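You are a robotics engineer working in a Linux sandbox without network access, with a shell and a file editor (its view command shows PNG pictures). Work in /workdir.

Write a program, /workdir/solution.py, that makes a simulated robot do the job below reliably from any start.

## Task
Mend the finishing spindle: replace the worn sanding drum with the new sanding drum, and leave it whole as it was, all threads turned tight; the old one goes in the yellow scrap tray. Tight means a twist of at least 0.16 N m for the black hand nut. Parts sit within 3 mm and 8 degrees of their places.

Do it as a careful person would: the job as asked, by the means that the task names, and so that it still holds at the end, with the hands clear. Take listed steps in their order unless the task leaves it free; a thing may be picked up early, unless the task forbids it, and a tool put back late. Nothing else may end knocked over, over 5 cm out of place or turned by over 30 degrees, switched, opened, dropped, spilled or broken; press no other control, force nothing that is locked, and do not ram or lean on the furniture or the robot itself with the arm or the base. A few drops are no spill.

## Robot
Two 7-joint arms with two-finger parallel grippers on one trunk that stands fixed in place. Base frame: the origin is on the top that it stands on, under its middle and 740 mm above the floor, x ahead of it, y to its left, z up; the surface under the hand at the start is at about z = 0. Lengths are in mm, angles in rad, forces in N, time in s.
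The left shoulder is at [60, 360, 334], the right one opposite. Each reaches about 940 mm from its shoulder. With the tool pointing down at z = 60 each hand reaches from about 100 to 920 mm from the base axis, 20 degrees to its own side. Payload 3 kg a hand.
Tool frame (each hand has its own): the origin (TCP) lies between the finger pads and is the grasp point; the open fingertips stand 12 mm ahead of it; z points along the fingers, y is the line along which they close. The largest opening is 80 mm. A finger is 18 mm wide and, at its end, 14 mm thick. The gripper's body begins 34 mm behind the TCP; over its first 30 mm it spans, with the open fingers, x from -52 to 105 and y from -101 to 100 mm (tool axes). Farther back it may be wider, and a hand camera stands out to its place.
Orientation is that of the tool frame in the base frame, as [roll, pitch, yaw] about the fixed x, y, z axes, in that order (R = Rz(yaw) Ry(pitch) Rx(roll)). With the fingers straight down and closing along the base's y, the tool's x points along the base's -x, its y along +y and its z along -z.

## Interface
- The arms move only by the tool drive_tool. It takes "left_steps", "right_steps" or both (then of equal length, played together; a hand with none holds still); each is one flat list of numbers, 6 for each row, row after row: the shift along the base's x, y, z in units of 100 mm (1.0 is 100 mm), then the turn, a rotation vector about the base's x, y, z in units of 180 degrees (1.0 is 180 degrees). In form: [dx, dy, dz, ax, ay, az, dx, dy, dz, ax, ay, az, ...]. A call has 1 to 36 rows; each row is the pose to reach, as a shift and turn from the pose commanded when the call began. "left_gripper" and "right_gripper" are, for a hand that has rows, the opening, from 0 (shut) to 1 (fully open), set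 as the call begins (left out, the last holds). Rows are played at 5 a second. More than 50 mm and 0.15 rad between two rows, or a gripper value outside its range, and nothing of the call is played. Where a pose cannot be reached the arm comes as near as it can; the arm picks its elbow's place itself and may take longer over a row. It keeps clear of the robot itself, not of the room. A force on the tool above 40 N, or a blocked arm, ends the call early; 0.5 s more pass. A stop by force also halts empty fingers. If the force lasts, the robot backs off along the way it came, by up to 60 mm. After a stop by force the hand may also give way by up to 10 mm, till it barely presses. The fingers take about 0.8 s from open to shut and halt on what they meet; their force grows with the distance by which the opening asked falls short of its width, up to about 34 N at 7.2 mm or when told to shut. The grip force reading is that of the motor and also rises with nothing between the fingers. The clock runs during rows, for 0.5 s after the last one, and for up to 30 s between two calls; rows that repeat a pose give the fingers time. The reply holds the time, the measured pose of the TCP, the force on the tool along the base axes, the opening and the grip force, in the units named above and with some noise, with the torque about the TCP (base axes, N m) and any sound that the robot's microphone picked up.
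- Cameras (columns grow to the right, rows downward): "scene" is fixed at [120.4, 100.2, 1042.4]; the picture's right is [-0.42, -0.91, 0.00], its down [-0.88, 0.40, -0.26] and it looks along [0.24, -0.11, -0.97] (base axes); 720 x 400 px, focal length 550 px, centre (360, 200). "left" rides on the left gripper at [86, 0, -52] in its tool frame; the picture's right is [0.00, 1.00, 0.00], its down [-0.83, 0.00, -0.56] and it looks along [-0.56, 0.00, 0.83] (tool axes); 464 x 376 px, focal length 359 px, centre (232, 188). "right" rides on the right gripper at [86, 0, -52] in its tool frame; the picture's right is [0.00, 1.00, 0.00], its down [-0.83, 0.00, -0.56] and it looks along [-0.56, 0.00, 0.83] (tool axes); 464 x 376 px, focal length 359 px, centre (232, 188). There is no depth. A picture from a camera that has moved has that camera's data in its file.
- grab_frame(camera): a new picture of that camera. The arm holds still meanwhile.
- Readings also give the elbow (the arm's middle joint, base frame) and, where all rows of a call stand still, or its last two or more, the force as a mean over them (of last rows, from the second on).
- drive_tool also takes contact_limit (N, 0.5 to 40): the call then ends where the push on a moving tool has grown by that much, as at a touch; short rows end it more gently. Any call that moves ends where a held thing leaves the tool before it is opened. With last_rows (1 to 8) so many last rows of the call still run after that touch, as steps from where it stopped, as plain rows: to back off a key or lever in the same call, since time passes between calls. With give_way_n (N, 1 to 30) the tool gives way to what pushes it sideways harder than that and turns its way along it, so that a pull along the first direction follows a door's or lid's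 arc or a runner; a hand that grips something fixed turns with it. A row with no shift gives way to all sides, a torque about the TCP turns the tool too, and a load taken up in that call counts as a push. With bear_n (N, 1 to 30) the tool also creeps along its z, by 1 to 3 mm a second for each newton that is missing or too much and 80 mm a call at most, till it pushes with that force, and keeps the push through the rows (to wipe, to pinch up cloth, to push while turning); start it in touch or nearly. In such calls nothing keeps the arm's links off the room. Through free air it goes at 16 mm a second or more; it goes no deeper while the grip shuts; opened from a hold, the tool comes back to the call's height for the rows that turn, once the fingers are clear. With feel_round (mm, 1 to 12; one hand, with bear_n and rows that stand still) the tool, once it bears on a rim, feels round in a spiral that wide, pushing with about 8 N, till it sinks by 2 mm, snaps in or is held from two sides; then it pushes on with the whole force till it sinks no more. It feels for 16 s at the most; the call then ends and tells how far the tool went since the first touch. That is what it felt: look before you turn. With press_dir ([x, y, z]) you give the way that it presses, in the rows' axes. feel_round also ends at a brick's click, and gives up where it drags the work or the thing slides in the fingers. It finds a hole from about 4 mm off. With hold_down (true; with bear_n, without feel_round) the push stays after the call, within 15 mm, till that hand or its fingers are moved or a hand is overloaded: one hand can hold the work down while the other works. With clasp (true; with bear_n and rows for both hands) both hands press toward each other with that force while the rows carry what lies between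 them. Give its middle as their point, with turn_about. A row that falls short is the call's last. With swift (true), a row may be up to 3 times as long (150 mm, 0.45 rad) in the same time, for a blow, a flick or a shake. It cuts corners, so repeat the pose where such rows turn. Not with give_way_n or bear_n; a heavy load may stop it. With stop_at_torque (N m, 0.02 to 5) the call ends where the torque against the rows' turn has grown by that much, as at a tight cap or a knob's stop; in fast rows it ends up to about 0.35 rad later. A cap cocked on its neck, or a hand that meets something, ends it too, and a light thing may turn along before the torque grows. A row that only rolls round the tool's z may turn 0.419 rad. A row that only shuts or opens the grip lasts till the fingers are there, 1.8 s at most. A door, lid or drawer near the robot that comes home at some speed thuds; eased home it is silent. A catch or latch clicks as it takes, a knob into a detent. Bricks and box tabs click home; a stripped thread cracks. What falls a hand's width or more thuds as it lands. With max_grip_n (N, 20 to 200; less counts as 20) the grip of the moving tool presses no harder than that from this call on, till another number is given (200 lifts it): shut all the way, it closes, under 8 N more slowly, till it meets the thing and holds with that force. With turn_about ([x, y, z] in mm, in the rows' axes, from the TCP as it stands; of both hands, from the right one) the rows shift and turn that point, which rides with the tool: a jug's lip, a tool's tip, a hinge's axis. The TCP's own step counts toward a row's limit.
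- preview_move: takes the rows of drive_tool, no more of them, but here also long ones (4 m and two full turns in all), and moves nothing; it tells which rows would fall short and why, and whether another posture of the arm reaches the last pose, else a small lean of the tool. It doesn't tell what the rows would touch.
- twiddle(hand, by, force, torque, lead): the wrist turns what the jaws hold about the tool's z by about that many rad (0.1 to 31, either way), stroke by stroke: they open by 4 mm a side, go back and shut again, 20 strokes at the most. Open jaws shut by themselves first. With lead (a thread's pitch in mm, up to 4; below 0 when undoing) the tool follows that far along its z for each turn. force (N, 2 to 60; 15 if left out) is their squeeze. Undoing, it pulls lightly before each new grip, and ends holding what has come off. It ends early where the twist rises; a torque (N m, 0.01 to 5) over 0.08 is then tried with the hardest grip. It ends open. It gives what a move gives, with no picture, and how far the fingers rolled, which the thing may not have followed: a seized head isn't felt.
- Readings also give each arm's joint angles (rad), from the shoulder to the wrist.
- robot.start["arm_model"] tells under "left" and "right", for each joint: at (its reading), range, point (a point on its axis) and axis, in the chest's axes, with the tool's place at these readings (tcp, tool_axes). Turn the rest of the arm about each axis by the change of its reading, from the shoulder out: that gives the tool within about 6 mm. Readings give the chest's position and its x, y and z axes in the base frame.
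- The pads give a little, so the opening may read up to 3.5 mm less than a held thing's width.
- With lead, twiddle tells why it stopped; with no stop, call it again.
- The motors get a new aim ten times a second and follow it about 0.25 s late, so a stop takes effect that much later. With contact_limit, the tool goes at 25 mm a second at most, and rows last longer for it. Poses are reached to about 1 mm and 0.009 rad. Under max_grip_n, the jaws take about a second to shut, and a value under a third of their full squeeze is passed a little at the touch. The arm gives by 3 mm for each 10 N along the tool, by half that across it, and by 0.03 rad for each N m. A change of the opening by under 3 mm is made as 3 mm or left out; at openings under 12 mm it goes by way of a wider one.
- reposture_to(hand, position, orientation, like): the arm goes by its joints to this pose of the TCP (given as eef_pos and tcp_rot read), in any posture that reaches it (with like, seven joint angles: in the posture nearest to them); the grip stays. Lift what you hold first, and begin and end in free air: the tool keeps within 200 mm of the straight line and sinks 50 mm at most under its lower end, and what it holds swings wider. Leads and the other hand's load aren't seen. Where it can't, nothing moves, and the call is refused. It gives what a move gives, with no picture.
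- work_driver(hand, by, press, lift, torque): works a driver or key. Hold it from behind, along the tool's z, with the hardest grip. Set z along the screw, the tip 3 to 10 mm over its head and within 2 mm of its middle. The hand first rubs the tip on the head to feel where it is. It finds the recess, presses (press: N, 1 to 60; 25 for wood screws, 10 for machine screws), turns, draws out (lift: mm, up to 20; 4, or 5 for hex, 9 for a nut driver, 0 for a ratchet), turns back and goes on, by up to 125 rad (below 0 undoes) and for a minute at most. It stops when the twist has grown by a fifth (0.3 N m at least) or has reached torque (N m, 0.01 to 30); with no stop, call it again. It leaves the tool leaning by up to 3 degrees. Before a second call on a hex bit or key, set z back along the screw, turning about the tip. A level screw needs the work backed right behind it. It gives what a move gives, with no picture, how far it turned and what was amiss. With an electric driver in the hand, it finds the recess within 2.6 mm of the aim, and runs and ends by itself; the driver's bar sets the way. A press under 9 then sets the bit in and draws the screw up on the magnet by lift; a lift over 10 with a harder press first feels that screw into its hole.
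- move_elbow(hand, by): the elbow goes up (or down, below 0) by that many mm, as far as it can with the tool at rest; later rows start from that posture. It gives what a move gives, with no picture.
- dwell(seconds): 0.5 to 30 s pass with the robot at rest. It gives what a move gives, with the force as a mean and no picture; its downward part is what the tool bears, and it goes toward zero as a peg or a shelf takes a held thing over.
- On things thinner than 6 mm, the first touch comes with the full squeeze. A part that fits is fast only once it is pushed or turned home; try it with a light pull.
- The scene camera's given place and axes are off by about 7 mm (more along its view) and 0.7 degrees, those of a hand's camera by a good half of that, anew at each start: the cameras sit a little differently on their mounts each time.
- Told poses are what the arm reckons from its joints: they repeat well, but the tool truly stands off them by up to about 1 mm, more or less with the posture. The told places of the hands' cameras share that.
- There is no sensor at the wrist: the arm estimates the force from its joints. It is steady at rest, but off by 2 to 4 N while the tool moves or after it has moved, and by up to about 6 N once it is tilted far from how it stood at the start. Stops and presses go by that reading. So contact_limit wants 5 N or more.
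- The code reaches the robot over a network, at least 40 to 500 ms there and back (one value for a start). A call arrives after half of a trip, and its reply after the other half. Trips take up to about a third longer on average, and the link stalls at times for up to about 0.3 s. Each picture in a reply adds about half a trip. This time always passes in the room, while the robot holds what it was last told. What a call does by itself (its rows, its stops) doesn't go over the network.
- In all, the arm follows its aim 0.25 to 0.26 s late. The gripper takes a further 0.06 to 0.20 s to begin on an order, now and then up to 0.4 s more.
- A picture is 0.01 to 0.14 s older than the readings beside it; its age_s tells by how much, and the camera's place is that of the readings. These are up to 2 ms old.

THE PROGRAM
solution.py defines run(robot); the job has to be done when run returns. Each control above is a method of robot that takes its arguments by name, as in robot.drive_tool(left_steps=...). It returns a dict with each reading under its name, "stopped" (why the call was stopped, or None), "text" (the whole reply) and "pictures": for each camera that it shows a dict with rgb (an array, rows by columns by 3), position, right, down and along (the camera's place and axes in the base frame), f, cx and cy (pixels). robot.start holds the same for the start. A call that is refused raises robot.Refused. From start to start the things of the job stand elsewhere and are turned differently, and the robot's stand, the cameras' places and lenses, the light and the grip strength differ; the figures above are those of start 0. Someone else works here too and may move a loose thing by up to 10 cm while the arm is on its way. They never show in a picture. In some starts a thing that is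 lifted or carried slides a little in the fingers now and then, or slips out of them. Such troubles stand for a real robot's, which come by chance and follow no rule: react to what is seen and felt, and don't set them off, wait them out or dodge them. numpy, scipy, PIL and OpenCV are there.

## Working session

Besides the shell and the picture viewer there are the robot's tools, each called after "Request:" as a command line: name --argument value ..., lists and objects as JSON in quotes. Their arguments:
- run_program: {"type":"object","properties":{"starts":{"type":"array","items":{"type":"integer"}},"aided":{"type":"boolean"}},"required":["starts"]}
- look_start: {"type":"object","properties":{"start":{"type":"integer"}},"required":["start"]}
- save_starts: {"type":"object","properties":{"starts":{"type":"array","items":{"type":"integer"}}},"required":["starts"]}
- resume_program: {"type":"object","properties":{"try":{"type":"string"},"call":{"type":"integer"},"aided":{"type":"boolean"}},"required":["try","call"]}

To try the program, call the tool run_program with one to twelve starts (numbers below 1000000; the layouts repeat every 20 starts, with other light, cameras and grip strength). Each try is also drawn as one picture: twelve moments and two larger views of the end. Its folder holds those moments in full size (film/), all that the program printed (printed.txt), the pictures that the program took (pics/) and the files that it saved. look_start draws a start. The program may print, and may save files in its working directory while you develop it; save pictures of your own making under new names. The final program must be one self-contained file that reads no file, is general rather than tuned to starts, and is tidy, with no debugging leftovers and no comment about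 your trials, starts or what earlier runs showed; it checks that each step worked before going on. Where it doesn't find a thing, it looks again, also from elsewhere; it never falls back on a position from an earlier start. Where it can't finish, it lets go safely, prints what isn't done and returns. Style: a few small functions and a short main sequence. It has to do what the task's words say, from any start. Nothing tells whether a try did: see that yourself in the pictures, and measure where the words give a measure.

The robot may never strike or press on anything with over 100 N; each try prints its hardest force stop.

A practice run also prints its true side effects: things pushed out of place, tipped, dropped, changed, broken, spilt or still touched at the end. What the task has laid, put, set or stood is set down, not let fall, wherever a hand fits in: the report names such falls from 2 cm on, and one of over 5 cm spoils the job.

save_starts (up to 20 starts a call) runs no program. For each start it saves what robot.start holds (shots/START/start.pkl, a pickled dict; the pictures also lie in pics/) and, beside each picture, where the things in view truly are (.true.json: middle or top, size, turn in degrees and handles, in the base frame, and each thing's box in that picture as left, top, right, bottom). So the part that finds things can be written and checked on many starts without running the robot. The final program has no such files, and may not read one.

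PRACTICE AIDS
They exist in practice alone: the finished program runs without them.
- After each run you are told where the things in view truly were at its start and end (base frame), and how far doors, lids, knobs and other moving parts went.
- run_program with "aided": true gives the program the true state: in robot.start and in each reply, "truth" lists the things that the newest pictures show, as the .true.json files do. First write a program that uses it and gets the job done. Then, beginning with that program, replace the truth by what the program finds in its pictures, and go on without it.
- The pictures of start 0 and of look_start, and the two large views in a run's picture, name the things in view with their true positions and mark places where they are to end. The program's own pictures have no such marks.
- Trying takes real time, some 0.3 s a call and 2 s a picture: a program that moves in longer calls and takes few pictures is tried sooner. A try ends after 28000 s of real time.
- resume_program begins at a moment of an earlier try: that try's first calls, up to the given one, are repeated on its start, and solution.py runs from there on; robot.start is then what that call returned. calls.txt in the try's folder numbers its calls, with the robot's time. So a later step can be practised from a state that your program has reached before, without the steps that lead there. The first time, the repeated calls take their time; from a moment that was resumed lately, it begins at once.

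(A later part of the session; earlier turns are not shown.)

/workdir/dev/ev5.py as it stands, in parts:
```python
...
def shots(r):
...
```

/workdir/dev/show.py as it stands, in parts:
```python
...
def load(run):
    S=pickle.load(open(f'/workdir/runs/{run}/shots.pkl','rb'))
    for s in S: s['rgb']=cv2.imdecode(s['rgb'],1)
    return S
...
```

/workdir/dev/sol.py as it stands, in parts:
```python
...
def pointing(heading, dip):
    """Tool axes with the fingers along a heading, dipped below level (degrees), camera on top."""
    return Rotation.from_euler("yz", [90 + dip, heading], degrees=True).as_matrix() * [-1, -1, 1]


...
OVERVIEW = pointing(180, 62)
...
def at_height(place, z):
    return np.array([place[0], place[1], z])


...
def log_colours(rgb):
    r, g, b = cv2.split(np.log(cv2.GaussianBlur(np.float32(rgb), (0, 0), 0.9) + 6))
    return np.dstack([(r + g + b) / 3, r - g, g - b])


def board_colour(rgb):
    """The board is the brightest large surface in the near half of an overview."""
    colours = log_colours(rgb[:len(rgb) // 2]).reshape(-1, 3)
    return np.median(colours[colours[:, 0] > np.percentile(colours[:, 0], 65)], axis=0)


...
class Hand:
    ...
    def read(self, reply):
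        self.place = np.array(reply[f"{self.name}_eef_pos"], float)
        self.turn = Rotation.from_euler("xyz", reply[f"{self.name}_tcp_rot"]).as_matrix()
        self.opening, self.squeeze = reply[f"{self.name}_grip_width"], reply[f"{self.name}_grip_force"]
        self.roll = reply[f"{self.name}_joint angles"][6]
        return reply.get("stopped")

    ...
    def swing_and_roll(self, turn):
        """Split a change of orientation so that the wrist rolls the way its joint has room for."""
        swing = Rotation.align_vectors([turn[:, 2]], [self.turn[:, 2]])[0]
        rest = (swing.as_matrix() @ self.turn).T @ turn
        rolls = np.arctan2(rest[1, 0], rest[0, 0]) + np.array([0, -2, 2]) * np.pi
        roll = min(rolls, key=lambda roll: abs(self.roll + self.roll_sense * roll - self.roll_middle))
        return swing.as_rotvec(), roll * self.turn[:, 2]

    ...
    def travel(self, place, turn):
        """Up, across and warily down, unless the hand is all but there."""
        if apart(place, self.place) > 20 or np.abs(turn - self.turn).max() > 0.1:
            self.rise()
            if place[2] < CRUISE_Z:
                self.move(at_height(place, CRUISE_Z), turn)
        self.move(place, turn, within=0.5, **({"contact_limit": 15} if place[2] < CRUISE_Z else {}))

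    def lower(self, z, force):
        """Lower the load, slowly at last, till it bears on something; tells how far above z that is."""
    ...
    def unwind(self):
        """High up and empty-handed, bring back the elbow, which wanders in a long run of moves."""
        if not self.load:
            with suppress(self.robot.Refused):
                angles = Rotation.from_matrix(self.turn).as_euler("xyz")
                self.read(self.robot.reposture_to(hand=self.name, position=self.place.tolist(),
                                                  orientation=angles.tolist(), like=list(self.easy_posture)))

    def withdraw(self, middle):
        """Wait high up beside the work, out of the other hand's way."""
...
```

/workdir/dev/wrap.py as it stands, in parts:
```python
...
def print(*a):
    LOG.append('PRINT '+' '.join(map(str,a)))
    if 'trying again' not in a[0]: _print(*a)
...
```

Request:
run_program --starts '[1006,1007,1008]' --aided true

```text
start 1006: the program ran to its end; ended at 1141 s after 386 calls; force stops 0; side effects: none; picture: runs/049_start1006/film.png
truly, at the start (base frame, mm): new sanding drum middle [248.0, -217.0, 29.0], turned -123.0 degrees; polishing brush wheel middle [370.0, -40.0, 104.0], turned -90.0 degrees; steel flange middle [370.0, -40.0, 126.0], turned -90.0 degrees; black hand nut middle [370.0, -40.0, 141.0], turned -90.0 degrees; scrap tray top [425.0, -215.0, 16.0], turned -90.0 degrees; orange buffing cloth middle [486.0, -469.0, 15.0], its own corners [[435.0, -449.0, 1.0], [372.0, -502.0, 12.0], [586.0, -437.0, 1.0], [544.0, -368.0, 1.0]], 30% lying open; yellow scrap tray middle [425.0, -215.0, 25.0], turned -90.0 degrees; spindle leaflet middle [628.0, -48.0, 133.0], turned -89.0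 degrees; spindle stand middle [370.0, -40.0, 77.0], turned -90.0 degrees; spindle board middle [370.0, -40.0, 6.0], turned -90.0 degrees
truly, at the end (base frame, mm): polishing brush wheel middle [370.0, -40.0, 104.0], turned -93.0 degrees; steel flange middle [370.0, -40.0, 126.0], turned -91.0 degrees; black hand nut middle [370.0, -40.0, 141.0], turned -93.0 degrees; worn sanding drum middle [427.0, -216.0, 33.0], turned -89.0 degrees; scrap tray top [425.0, -215.0, 16.0], turned -90.0 degrees; blue work t-shirt middle [482.0, 443.0, 44.0], its own corners (two of the hem, then the upper outer ends) [[388.0, 435.0, 4.0], [492.0, 462.0, 2.0], [401.0, 314.0, 12.0], [413.0, 502.0, 1.0]], the middle of its top edge [592.0, 411.0, 4.0], 12% lying open; orange buffing cloth middle [486.0, -469.0, 15.0], its own corners [[435.0, -449.0, 1.0], [372.0, -502.0, 12.0], [586.0, -437.0, 1.0], [544.0, -368.0, 1.0]], 30% lying open
The new drum is fitted, the nut is tight and the worn drum is in the scrap tray.

start 1007: the program ran to its end; ended at 1073 s after 431 calls; force stops 0; side effects: none; picture: runs/049_start1007/film.png
truly, at the start (base frame, mm): new sanding drum middle [246.0, -122.0, 29.0], turned -86.0 degrees; brass spacer middle [370.0, 60.0, 79.0], turned -90.0 degrees; polishing brush wheel middle [370.0, 60.0, 104.0], turned -90.0 degrees; steel flange middle [370.0, 60.0, 126.0], turned -90.0 degrees; black hand nut middle [370.0, 60.0, 141.0], turned -90.0 degrees; worn sanding drum middle [370.0, 60.0, 55.0], turned -90.0 degrees; spindle leaflet middle [634.0, 72.0, 133.0], turned -88.0 degrees; orange buffing cloth middle [486.0, -369.0, 15.0], its own corners [[435.0, -349.0, 1.0], [372.0, -402.0, 12.0], [586.0, -337.0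, 1.0], [544.0, -268.0, 1.0]], 30% lying open; spindle stand middle [370.0, 60.0, 77.0], turned -90.0 degrees; yellow scrap tray middle [425.0, -115.0, 25.0], turned -90.0 degrees; blue work t-shirt middle [482.0, 543.0, 44.0], its own corners (two of the hem, then the upper outer ends) [[388.0, 535.0, 4.0], [492.0, 562.0, 2.0], [401.0, 414.0, 12.0], [413.0, 602.0, 1.0]], the middle of its top edge [592.0, 511.0, 4.0], 12% lying open; spindle board middle [370.0, 60.0, 6.0], turned -90.0 degrees
truly, at the end (base frame, mm): new sanding drum middle [370.0, 60.0, 55.0], turned -84.0 degrees; brass spacer middle [370.0, 60.0, 79.0], turned -75.0 degrees; polishing brush wheel middle [370.0, 60.0, 104.0], turned -90.0 degrees; steel flange middle [370.0, 60.0, 126.0], turned 22.0 degrees; black hand nut middle [370.0, 60.0, 141.0], turned -97.0 degrees; worn sanding drum middle [427.0, -116.0, 33.0], turned -71.0 degrees; scrap tray top [425.0, -115.0, 16.0], turned -90.0 degrees; blue work t-shirt middle [482.0, 543.0, 44.0], its own corners (two of the hem, then the upper outer ends) [[388.0, 535.0, 4.0], [492.0, 562.0, 2.0], [401.0, 414.0, 12.0], [413.0, 602.0, 1.0]], the middle of its top edge [592.0, 511.0, 4.0], 12% lying open; orange buffing cloth middle [486.0, -369.0, 15.0], its own corners [[435.0, -349.0, 1.0], [372.0, -402.0, 12.0], [586.0, -337.0, 1.0], [544.0, -268.0, 1.0]], 30% lying open
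The new drum is fitted, the nut is tight and the worn drum is in the scrap tray.

start 1008: the program ran to its end; ended at 1066 s after 419 calls; force stops 0; side effects: none; picture: runs/049_start1008/film.png
truly, at the start (base frame, mm): new sanding drum middle [301.0, 10.0, 29.0], turned 50.0 degrees; polishing brush wheel middle [370.0, 160.0, 104.0], turned -90.0 degrees; steel flange middle [370.0, 160.0, 126.0], turned -90.0 degrees; black hand nut middle [370.0, 160.0, 141.0], turned -90.0 degrees; worn sanding drum middle [370.0, 160.0, 55.0], turned -90.0 degrees; scrap tray top [425.0, -15.0, 16.0], turned -90.0 degrees; spindle leaflet middle [628.0, 220.0, 133.0], turned -91.0 degrees; spindle stand middle [370.0, 160.0, 77.0], turned -90.0 degrees; spindle board middle [370.0, 160.0, 6.0], turned -90.0 degrees; yellow scrap tray middle [425.0, -15.0, 25.0], turned -90.0 degrees; blue work t-shirt middle [482.0, 643.0, 44.0], its own corners (two of the hem, then the upper outer ends) [[388.0, 635.0, 4.0], [492.0, 662.0, 2.0], [401.0, 514.0, 12.0], [413.0, 702.0, 1.0]], the middle of its top edge [592.0, 611.0, 4.0], 12% lying open; orange buffing cloth middle [486.0, -269.0, 15.0], its own corners [[435.0, -249.0, 1.0], [372.0, -302.0, 12.0], [586.0, -237.0, 1.0], [544.0, -168.0, 1.0]], 30% lying open
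truly, at the end (base frame, mm): new sanding drum middle [370.0, 160.0, 55.0], turned 45.0 degrees; polishing brush wheel middle [370.0, 161.0, 104.0], turned -86.0 degrees; steel flange middle [370.0, 160.0, 126.0], turned -90.0 degrees; black hand nut middle [370.0, 160.0, 141.0], turned -95.0 degrees; worn sanding drum middle [427.0, -16.0, 33.0], turned -98.0 degrees; scrap tray top [425.0, -15.0, 16.0], turned -90.0 degrees; orange buffing cloth middle [486.0, -269.0, 15.0], its own corners [[435.0, -249.0, 1.0], [372.0, -302.0, 12.0], [586.0, -237.0, 1.0], [544.0, -168.0, 1.0]], 30% lying open
The new drum is fitted, the nut is tight and the worn drum is in the scrap tray.
```

```bash
cd /workdir && cat dev/faults.py; ls runs/048_start1006/pics | grep png | tr '\n' ' '; cat > dev/sh.py <<'E'
import cv2,numpy as np,sys,glob
def sheet(fs,out,n=4):
    ims=[]
    for f in fs:
        im=cv2.imread(f); cv2.putText(im,f[-26:],(3,14),0,.45,(0,255,255)); ims.append(im)
    while len(ims)%n: ims.append(np.zeros_like(ims[0]))
    cv2.imwrite(out,np.vstack([np.hstack(ims[i:i+n]) for i in range(0,len(ims),n)]))
if __name__=='__main__':
    fs=[]
    for a in sys.argv[1:]:
        if '_' in a: r=a
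        else: fs+=glob.glob(f'/workdir/runs/{r}/pics/{int(a):03d}_[lr]*.png')
    sheet(fs,'/workdir/tmp/m.png',min(4,len(fs)))
E
python3 dev/sh.py 048_start1008 186 199 202 205 209 212 216 048_start1007 203; cat runs/048_start1008/pics/205_left.json
```

```text
# ================= development only: injected faults
import os
RNG=np.random.default_rng(int.from_bytes(os.urandom(4),'little'))
PRANK,DROP=@PRANK@,@DROP@
_hop,_go=hop,Hand.go
DONE=set(); STATE={'prank':False,'drops':0}
HIDDEN=[NUT,FLANGE,WHEEL,SPACER][RNG.integers(4)]
def prank(hand,bench,part):
    DONE.add(part); old=bench.feet[part].copy(); STATE['prank']=True
    for k in range(200):
        to=(np.array([60,360,0])-old)[:2]; a=np.arctan2(to[1],to[0])+RNG.normal()*(0.8 if k<20 else 3)
        f=bench.grounded(old+RNG.uniform(50,100)*np.array([np.cos(a),np.sin(a),0])); r=max(part.radius,part.brim)
        if f[2]!=BOARD_Z or bench.room(f[None],part)[0]<r+8 or (np.abs(f-bench.axis)[:2]<np.add(PLATE_HALF,r+3)).all(): continue
        dip=easiest_dip(hand,bench,part,old,f)
        room=bench.hand_room(part,f,stance(hand,bench,part,f,dip))
        if room>-4 and (k>40 or ease(hand,bench,part,f,stance(hand,bench,part,f,dip))<6 or dip==LEANING): break
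    else: STATE['prank']=False; return
    LOG.append(f'PRINT [prank {part.name} {old.round()} -> {f.round()} dip {dip}]')
    try:
        hand.grip(opening_for(part)); pick_up(hand,bench,part,dip); set_down(hand,bench,f); bench.note(part,old)
    finally: STATE['prank']=False
def hop(hand,bench,part,goal):
    if part not in DONE and bench.where(part)=='rest' and RNG.random()<PRANK: prank(hand,bench,part)
    _hop(hand,bench,part,goal)
    if PRANK and part is HIDDEN and part not in DONE and bench.where(part)=='rest': prank(hand,bench,part)
def go(self,place,turn,step=35,**o):
    if self.load and not STATE['prank'] and STATE['drops']<5 and np.linalg.norm(place-self.place)>15 and RNG.random()<DROP:
        STATE['drops']+=1; part=self.load; u=RNG.random()
        _go(self,self.place+u*(place-self.place),self.turn,step,**o)
        print(f'[drop {part.name} at {self.place.round()}]')
        self.grip(min(80,self.opening+14)); self.grip(0)
        raise Setback('it slipped out of the fingers')
    return _go(self,place,turn,step,**o)
Hand.go=go
000_left.png 000_right.png 000_scene.png 010_left.png 013_left.png 017_left.png 022_left.png 027_left.png 031_left.png 041_left.png 045_left.png 066_left.png 071_left.png 076_left.png 089_left.png 095_left.png 099_left.png 113_left.png 123_right.png 125_right.png 127_right.png 132_right.png 136_right.png 150_right.png 159_left.png 163_left.png 181_left.png 186_left.png 190_left.png 206_left.png 211_left.png 215_left.png 226_left.png 230_left.png 233_left.png 236_left.png 239_left.png 244_left.png 248_left.png 251_left.png 264_left.png 273_left.png 278_left.png 284_left.png 288_left.png 301_left.png 307_left.png 310_left.png 316_left.png 331_left.png 338_left.png 342_left.png 347_left.png 362_left.png 371_right.png 375_right.png 380_right.png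 392_right.png 397_right.png 401_right.png 407_right.png 418_right.png 429_left.png 432_left.png 437_left.png 451_left.png 458_left.png 462_left.png 466_left.png 478_left.png 483_left.png 488_left.png 493_left.png 513_left.png 516_left.png 518_left.png {"position": [336.9, 392.9, 468.0], "right": [-0.0013, 1.0, 0.0031], "down": [0.9937, 0.0009, 0.1119], "along": [0.1119, 0.0032, -0.9937], "f": 358.9, "cx": 232.0, "cy": 188.0, "age_s": 0.045}
```

View /workdir/tmp/m.png

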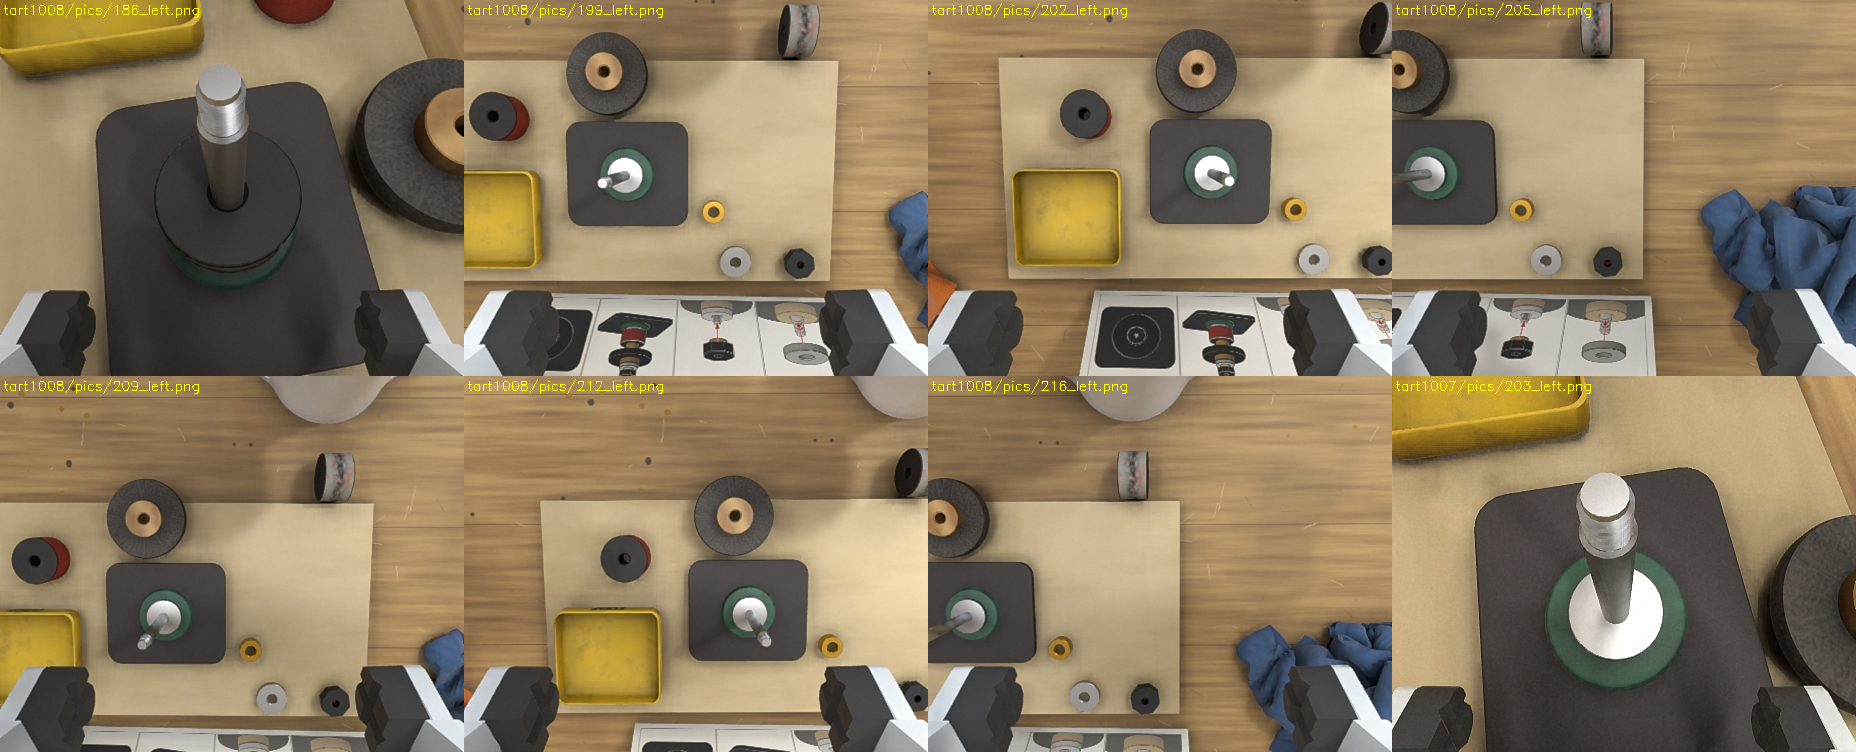

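```bash
cd /workdir && sed -n 160,177p runs/048_start1008/calls.txt | tr '\n' ';'; echo; sed -n 140,159p runs/048_start1007/calls.txt | tr '\n' ';'; echo; grep -n "SEE #22" -A16 runs/049_start1008/log.txt | sed -E 's/ F=.* el=\[[^]]*\]//' | cut -c1-200; grep -E "slipped" -B2 runs/049*/log.txt | sed -E 's/ F=.* el=\[[^]]*\]//' | cut -c1-200; python3 - <<'E'
import sys; sys.path.insert(0,'dev')
from sol import *
np.set_printoptions(precision=2,suppress=True)
def L(r,i): return cv2.imread(f'runs/{r}/pics/{i:03d}_left.png')[...,::-1]
for r,cal,tests in (('048_start1007',8,[(176,'band',(783-464,190)),(176,'band2',(770-464,182)),(176,'band3',(795-464,200)),(176,'green',(636-464,175)),(176,'plate',(660-464,140)),(176,'red',(10,70)),(203,'green',(215,295)),(203,'white',(245,245)),(203,'plate',(150,300)),(165,'drum',(180,220))]),
  ('048_start1008',8,[(216,'band',(1128-928,470-376)),(216,'band2',(1133-928,480-376)),(216,'band3',(1142-928,475-376)),(216,'table',(280,100)),(216,'base',(205,20)),(199,'red',(55,120)),(199,'green',(180,175)),(199,'shirt',(450,230))])):
    tint=board_colour(L(r,cal))
    for i,n,(u,v) in tests: print(r,n,(log_colours(L(r,i))-tint)[v-1:v+2,u-1:u+2].mean((0,1)))
E
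```

```text
160 452.4 s grab_frame;161 455.4 s drive_tool;162 460.1 s drive_tool;163 461.1 s drive_tool;164 461.2 s grab_frame;165 462.3 s drive_tool;166 463.3 s drive_tool;167 466.4 s drive_tool;168 467.5 s drive_tool;169 469.2 s drive_tool;170 472.4 s drive_tool;171 473.6 s drive_tool;172 475.0 s drive_tool;173 478.0 s drive_tool;174 479.0 s drive_tool;175 480.6 s reposture_to;176 480.7 s grab_frame;177 482.7 s drive_tool;
140 400.6 s reposture_to;141 400.6 s grab_frame;142 403.6 s drive_tool;143 408.5 s drive_tool;144 408.5 s grab_frame;145 409.5 s drive_tool;146 412.6 s drive_tool;147 413.6 s drive_tool;148 415.2 s drive_tool;149 418.4 s drive_tool;150 419.8 s drive_tool;151 421.3 s drive_tool;152 424.3 s drive_tool;153 425.2 s drive_tool;154 426.0 s reposture_to;155 426.1 s grab_frame;156 428.0 s drive_tool;157 429.1 s reposture_to;158 429.1 s grab_frame;159 431.9 s drive_tool;
144:  SEE #22 near worn drum like 0.81 at [369.6 160.3  38. ] err [-0.4  0.3] true ([370.0, 160.0, 55.0], 0)
145-147 t=428.5 left drive p=[378.7, 208.5, 101.6] w=74.7 gf=0.0 lim 
146-148 t=429.5 left drive p=[377.7, 208.3, 101.7] w=74.7 gf=0.0 lim 
147-149 t=432.7 left drive p=[369.8, 163.5, 66.6] w=74.7 gf=0.1 lim 
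148-150 t=433.7 left drive p=[369.7, 163.7, 65.7] w=74.7 gf=0.1 lim 
149-151 t=435.4 left drive p=[370.5, 163.7, 65.7] w=51.7 gf=28.3  
150-152 t=438.6 left drive p=[370.4, 163.8, 200.4] w=51.7 gf=28.5  
151-153 t=440.7 left drive p=[414.8, 343.4, 199.5] w=51.7 gf=28.6  
152-154 t=446.3 left drive p=[415.7, 343.1, 80.4] w=51.7 gf=28.6 lim 
153-155 t=447.3 left drive p=[415.4, 343.8, 80.0] w=51.7 gf=28.8 lim 
154-156 t=449.9 left drive p=[415.1, 343.3, 47.7] w=51.7 gf=28.9 lim 
155-157 t=452.2 left drive p=[415.7, 343.0, 39.6] w=51.7 gf=28.4 lim 
156-158 t=453.3 left drive p=[415.7, 343.0, 39.5] w=66.7 gf=0.1  
157-159 t=455.1 left drive p=[414.6, 343.0, 199.6] w=66.7 gf=0.1  
158-160 t=456.3 left drive p=[423.5, 389.5, 200.3] w=66.7 gf=0.0  
159-161 t=462.1 left drive p=[422.9, 387.3, 76.1] w=66.7 gf=0.1 lim 
160-162 t=463.1 left drive p=[423.5, 389.0, 75.5] w=66.7 gf=0.0 lim 
runs/049_start1007/log.txt-62 t=265.6 left drive p=[369.7, 59.6, 200.4] w=39.5 gf=26.8  
runs/049_start1007/log.txt-63 t=267.1 left drive p=[447.9, 152.9, 200.4] w=0.0 gf=20.9  ['heard: thud', 'stopped in row 5 (left hand): the held thing left the tool; the commanded pose is now the measu
runs/049_start1007/log.txt:PRINT flange: it slipped out of the fingers; trying again
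--
runs/049_start1007/log.txt-243 t=580.3 left drive p=[245.5, -121.9, 42.1] w=52.5 gf=26.6  
runs/049_start1007/log.txt-244 t=581.9 left drive p=[245.4, -121.8, 106.3] w=29.0 gf=0.1  ['stopped in row 6 (left hand): the held thing left the tool; the commanded pose is now the measured one']
runs/049_start1007/log.txt:PRINT new drum: it slipped out of the fingers; trying again
--
runs/049_start1008/log.txt-310 t=731.5 right drive p=[252.0, 140.7, 51.0] w=41.3 gf=29.3  
runs/049_start1008/log.txt-311 t=732.9 right drive p=[252.2, 141.4, 98.2] w=6.1 gf=0.0  ['stopped in row 5 (right hand): the held thing left the tool; the commanded pose is now the measured one']
runs/049_start1008/log.txt:PRINT brush wheel: it slipped out of the fingers; trying again
048_start1007 band [-0.55 -0.06 -0.18]
048_start1007 band2 [-0.46 -0.04 -0.17]
048_start1007 band3 [-0.22  0.08 -0.16]
048_start1007 green [-0.55 -0.37 -0.1 ]
048_start1007 plate [-0.75 -0.05 -0.22]
048_start1007 red [-1.01  0.73  0.05]
048_start1007 green [-0.78 -0.34 -0.11]
048_start1007 white [ 0.43 -0.12 -0.26]
048_start1007 plate [-1.11 -0.03 -0.22]
048_start1007 drum [-1.02 -0.08 -0.23]
048_start1008 band [-0.06 -0.08 -0.19]
048_start1008 band2 [-0.37  0.02 -0.17]
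048_start1008 band3 [-0.01  0.05 -0.15]
048_start1008 table [-0.07  0.08  0.09]
048_start1008 base [-0.05 -0.02 -0.12]
048_start1008 red [-1.04  0.77  0.04]
048_start1008 green [-0.4  -0.29 -0.14]
048_start1008 shirt [-0.34 -0.34 -0.5 ]
```

```bash
cd /workdir && python3 - <<'E'
import pickle,glob,numpy as np
for r in sorted(glob.glob('runs/047*'))[:8]:
    S=pickle.load(open(r+'/shots.pkl','rb')); d={}
    for s in S:
        for t in s['truth'] or []: d[t['name']]=t
    l=d['spindle leaflet']; print(np.subtract(l['centre'],d['spindle stand']['centre']),l if r.endswith('308') else '')
print(d['black hand nut']); print(d['worn sanding drum'])
E
cp dev/sol.py dev/sol_v048.py
cat dev/sol.py > solution.py; cat >> solution.py <<'E'

def run(robot):
    left, right = Hand(robot, "left"), Hand(robot, "right")
    right.withdraw(np.array([370,60,0]))
    left.travel(np.array([330,360,380.]),OVERVIEW); left.unwind()
    for x,y in ((230,360),(200,360),(175,360),(200,270),(160,230),(200,450)):
        out=[]
        for dip in (90,58,48,38):
            for off in (-60,-30,0,30,60):
                h=np.degrees(np.arctan2(360-y,60-x))+off
                turn=pointing(h,dip); sw,ro=left.swing_and_roll(turn)
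                rv=(Rotation.from_rotvec(sw)*Rotation.from_rotvec(ro)).as_rotvec()/np.pi
                goal=np.array([x,y,33.]); hov=goal-58*turn[:,2]
                rows=[np.r_[(p-left.place)/100,rv] for p in (at_height(hov,200),hov,goal)]
                t=robot.preview_move(left_steps=np.ravel(rows).tolist())['text']
                open('prev.txt','a').write(f'{x} {y} {dip} {off}: {t}\n')
                out.append(f"{dip}/{off}:{'-' if 'short' in t and 'none' not in t.lower() else 'ok'}")
    print(t)
E
```

```text
[258.  60.  56.] {'name': 'spindle leaflet', 'centre': [628.0, 220.0, 133.0], 'size': [420.0, 193.0, 265.0], 'yaw': -91.0, 'tilt': 0, 'foot_top_z': [0.0, 265.0]}
[265. -36.  56.] 
[262.  56.  56.] 
[262. -16.  56.] 
[264.   9.  56.] 
[269. -36.  56.] 
[262. -33.  56.] 
[262.  19.  56.] 
{'name': 'black hand nut', 'centre': [370.0, 10.0, 141.0], 'size': [38.0, 38.0, 20.0], 'yaw': -96.0, 'tilt': 0, 'foot_top_z': [131.0, 151.0]}
{'name': 'worn sanding drum', 'centre': [426.0, -166.0, 33.0], 'size': [55.0, 55.0, 34.0], 'yaw': -90.0, 'tilt': 0, 'foot_top_z': [16.0, 50.0]}
```

Request:
run_program --starts '[0]' --aided true

```text
start 0: the program ran to its end; ended at 22 s after 127 calls; force stops 0; side effects: none; picture: runs/050_start0/film.png
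truly, at the start (base frame, mm): new sanding drum middle [296.0, -122.0, 29.0], turned -14.0 degrees; polishing brush wheel middle [370.0, 60.0, 104.0], turned -90.0 degrees; steel flange middle [370.0, 60.0, 126.0], turned -90.0 degrees; black hand nut middle [370.0, 60.0, 141.0], turned -90.0 degrees; scrap tray top [425.0, -115.0, 16.0], turned -90.0 degrees; spindle leaflet middle [630.0, 60.0, 133.0], turned -90.0 degrees; orange buffing cloth middle [486.0, -369.0, 15.0], its own corners [[435.0, -349.0, 1.0], [372.0, -402.0, 12.0], [586.0, -337.0, 1.0], [544.0, -268.0, 1.0]], 30% lying open; yellow scrap tray middle [425.0, -115.0, 25.0], turned -90.0 degrees; blue work t-shirt middle [482.0, 543.0, 44.0], its own corners (two of the hem, then the upper outer ends) [[388.0, 535.0, 4.0], [492.0, 562.0, 2.0], [401.0, 414.0, 12.0], [413.0, 602.0, 1.0]], the middle of its top edge [592.0, 511.0, 4.0], 12% lying open
truly, at the end (base frame, mm): new sanding drum middle [296.0, -122.0, 29.0], turned -14.0 degrees; polishing brush wheel middle [370.0, 60.0, 104.0], turned -90.0 degrees; steel flange middle [370.0, 60.0, 126.0], turned -90.0 degrees; black hand nut middle [370.0, 60.0, 141.0], turned -90.0 degrees; scrap tray top [425.0, -115.0, 16.0], turned -90.0 degrees; orange buffing cloth middle [486.0, -369.0, 15.0], its own corners [[435.0, -349.0, 1.0], [372.0, -402.0, 12.0], [586.0, -337.0, 1.0], [544.0, -268.0, 1.0]], 30% lying open; blue work t-shirt middle [482.0, 543.0, 44.0], its own corners (two of the hem, then the upper outer ends) [[388.0, 535.0, 4.0], [492.0, 562.0, 2.0], [401.0, 414.0, 12.0], [413.0, 602.0, 1.0]], the middle of its top edge [592.0, 511.0, 4.0], 12% lying open
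every row is in reach
```

```bash
cd /workdir && python3 - <<'E'
import re,collections
L=open('runs/050_start0/prev.txt').read()
T=collections.defaultdict(list)
for m in re.finditer(r'^(\d+) (\d+) (\d+) (-?\d+): (.*?)(?=^\d+ \d+ \d+ -?\d+: |\Z)',L,re.S|re.M):
    T[m[1],m[2],m[3]].append('ok' if 'every row' in m[5] else '--')
for k,v in T.items(): print(k,v)
E
grep -A3 -E "^200 360 (90|58|48) 0:" runs/050_start0/prev.txt | cut -c1-400
```

```text
('230', '360', '90') ['--', '--', '--', '--', '--']
('230', '360', '58') ['ok', 'ok', 'ok', 'ok', 'ok']
('230', '360', '48') ['ok', 'ok', 'ok', 'ok', 'ok']
('230', '360', '38') ['ok', 'ok', 'ok', 'ok', 'ok']
('200', '360', '90') ['--', '--', '--', '--', '--']
('200', '360', '58') ['--', '--', '--', '--', '--']
('200', '360', '48') ['--', 'ok', 'ok', 'ok', '--']
('200', '360', '38') ['--', 'ok', 'ok', 'ok', '--']
('175', '360', '90') ['--', '--', '--', '--', '--']
('175', '360', '58') ['--', '--', '--', '--', '--']
('175', '360', '48') ['--', '--', '--', '--', '--']
('175', '360', '38') ['--', '--', '--', '--', '--']
('200', '270', '90') ['--', '--', '--', '--', '--']
('200', '270', '58') ['--', 'ok', 'ok', 'ok', 'ok']
('200', '270', '48') ['ok', 'ok', 'ok', 'ok', 'ok']
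('200', '270', '38') ['ok', 'ok', 'ok', 'ok', 'ok']
('160', '230', '90') ['--', '--', '--', '--', '--']
('160', '230', '58') ['--', 'ok', 'ok', 'ok', '--']
('160', '230', '48') ['ok', 'ok', 'ok', 'ok', 'ok']
('160', '230', '38') ['ok', 'ok', 'ok', 'ok', 'ok']
('200', '450', '90') ['--', '--', '--', '--', '--']
('200', '450', '58') ['--', 'ok', 'ok', 'ok', 'ok']
('200', '450', '48') ['ok', 'ok', 'ok', 'ok', 'ok']
('200', '450', '38') ['ok', 'ok', 'ok', 'ok', 'ok']
200 360 90 0: left hand would fall short: row 1, 2, 3 (row 1: joint 4 at its end (1 is at the shoulder); short by 86.0 mm and 0.192 rad; no clear posture reaches the last pose from here)
200 360 90 30: left hand would fall short: row 1, 2, 3 (row 1: joint 4 at its end (1 is at the shoulder); short by 85.0 mm and 0.262 rad; no clear posture reaches the last pose from here)
200 360 90 60: left hand would fall short: row 1, 2, 3 (row 1: the arm would meet the robot's body; short by 79.0 mm and 0.401 rad; no clear posture reaches the last pose from here)
200 360 58 -60: left hand would fall short: row 2, 3 (row 2: joint 2, 4 at its end (1 is at the shoulder); short by 117.0 mm and 0.0 rad; no clear posture reaches the last pose from here)
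--
200 360 58 0: left hand would fall short: row 3 (row 3: the arm would meet the robot's body; short by 30.0 mm and 0.0 rad; no clear posture reaches the last pose from here; it does with the tool turned by [-0.157, 0.192, 0.105] rad about the base axes)
200 360 58 30: left hand would fall short: row 3 (row 3: the arm would meet the robot's body; short by 31.0 mm and 0.0 rad; no clear posture reaches the last pose from here; it does with the tool turned by [-0.122, 0.227, 0.0] rad about the base axes)
200 360 58 60: left hand would fall short: row 1, 2, 3 (row 1: the arm would meet the robot's body; short by 15.0 mm and 0.07 rad; no clear posture reaches the last pose from here)
200 360 48 -60: left hand would fall short: row 3 (row 3: joint 4 at its end (1 is at the shoulder); short by 39.0 mm and 0.0 rad; no clear posture reaches the last pose from here)
--
200 360 48 0: every row is in reach
200 360 48 30: every row is in reach
200 360 48 60: left hand would fall short: row 3 (row 3: joint 4 at its end (1 is at the shoulder); short by 39.0 mm and 0.0 rad; no clear posture reaches the last pose from here; it does with the tool turned by [0.192, 0.332, -0.349] rad about the base axes)
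200 360 38 -60: left hand would fall short: row 3 (row 3: the arm would meet the robot's body; short by 31.0 mm and 0.0 rad; no clear posture reaches the last pose from here)
```

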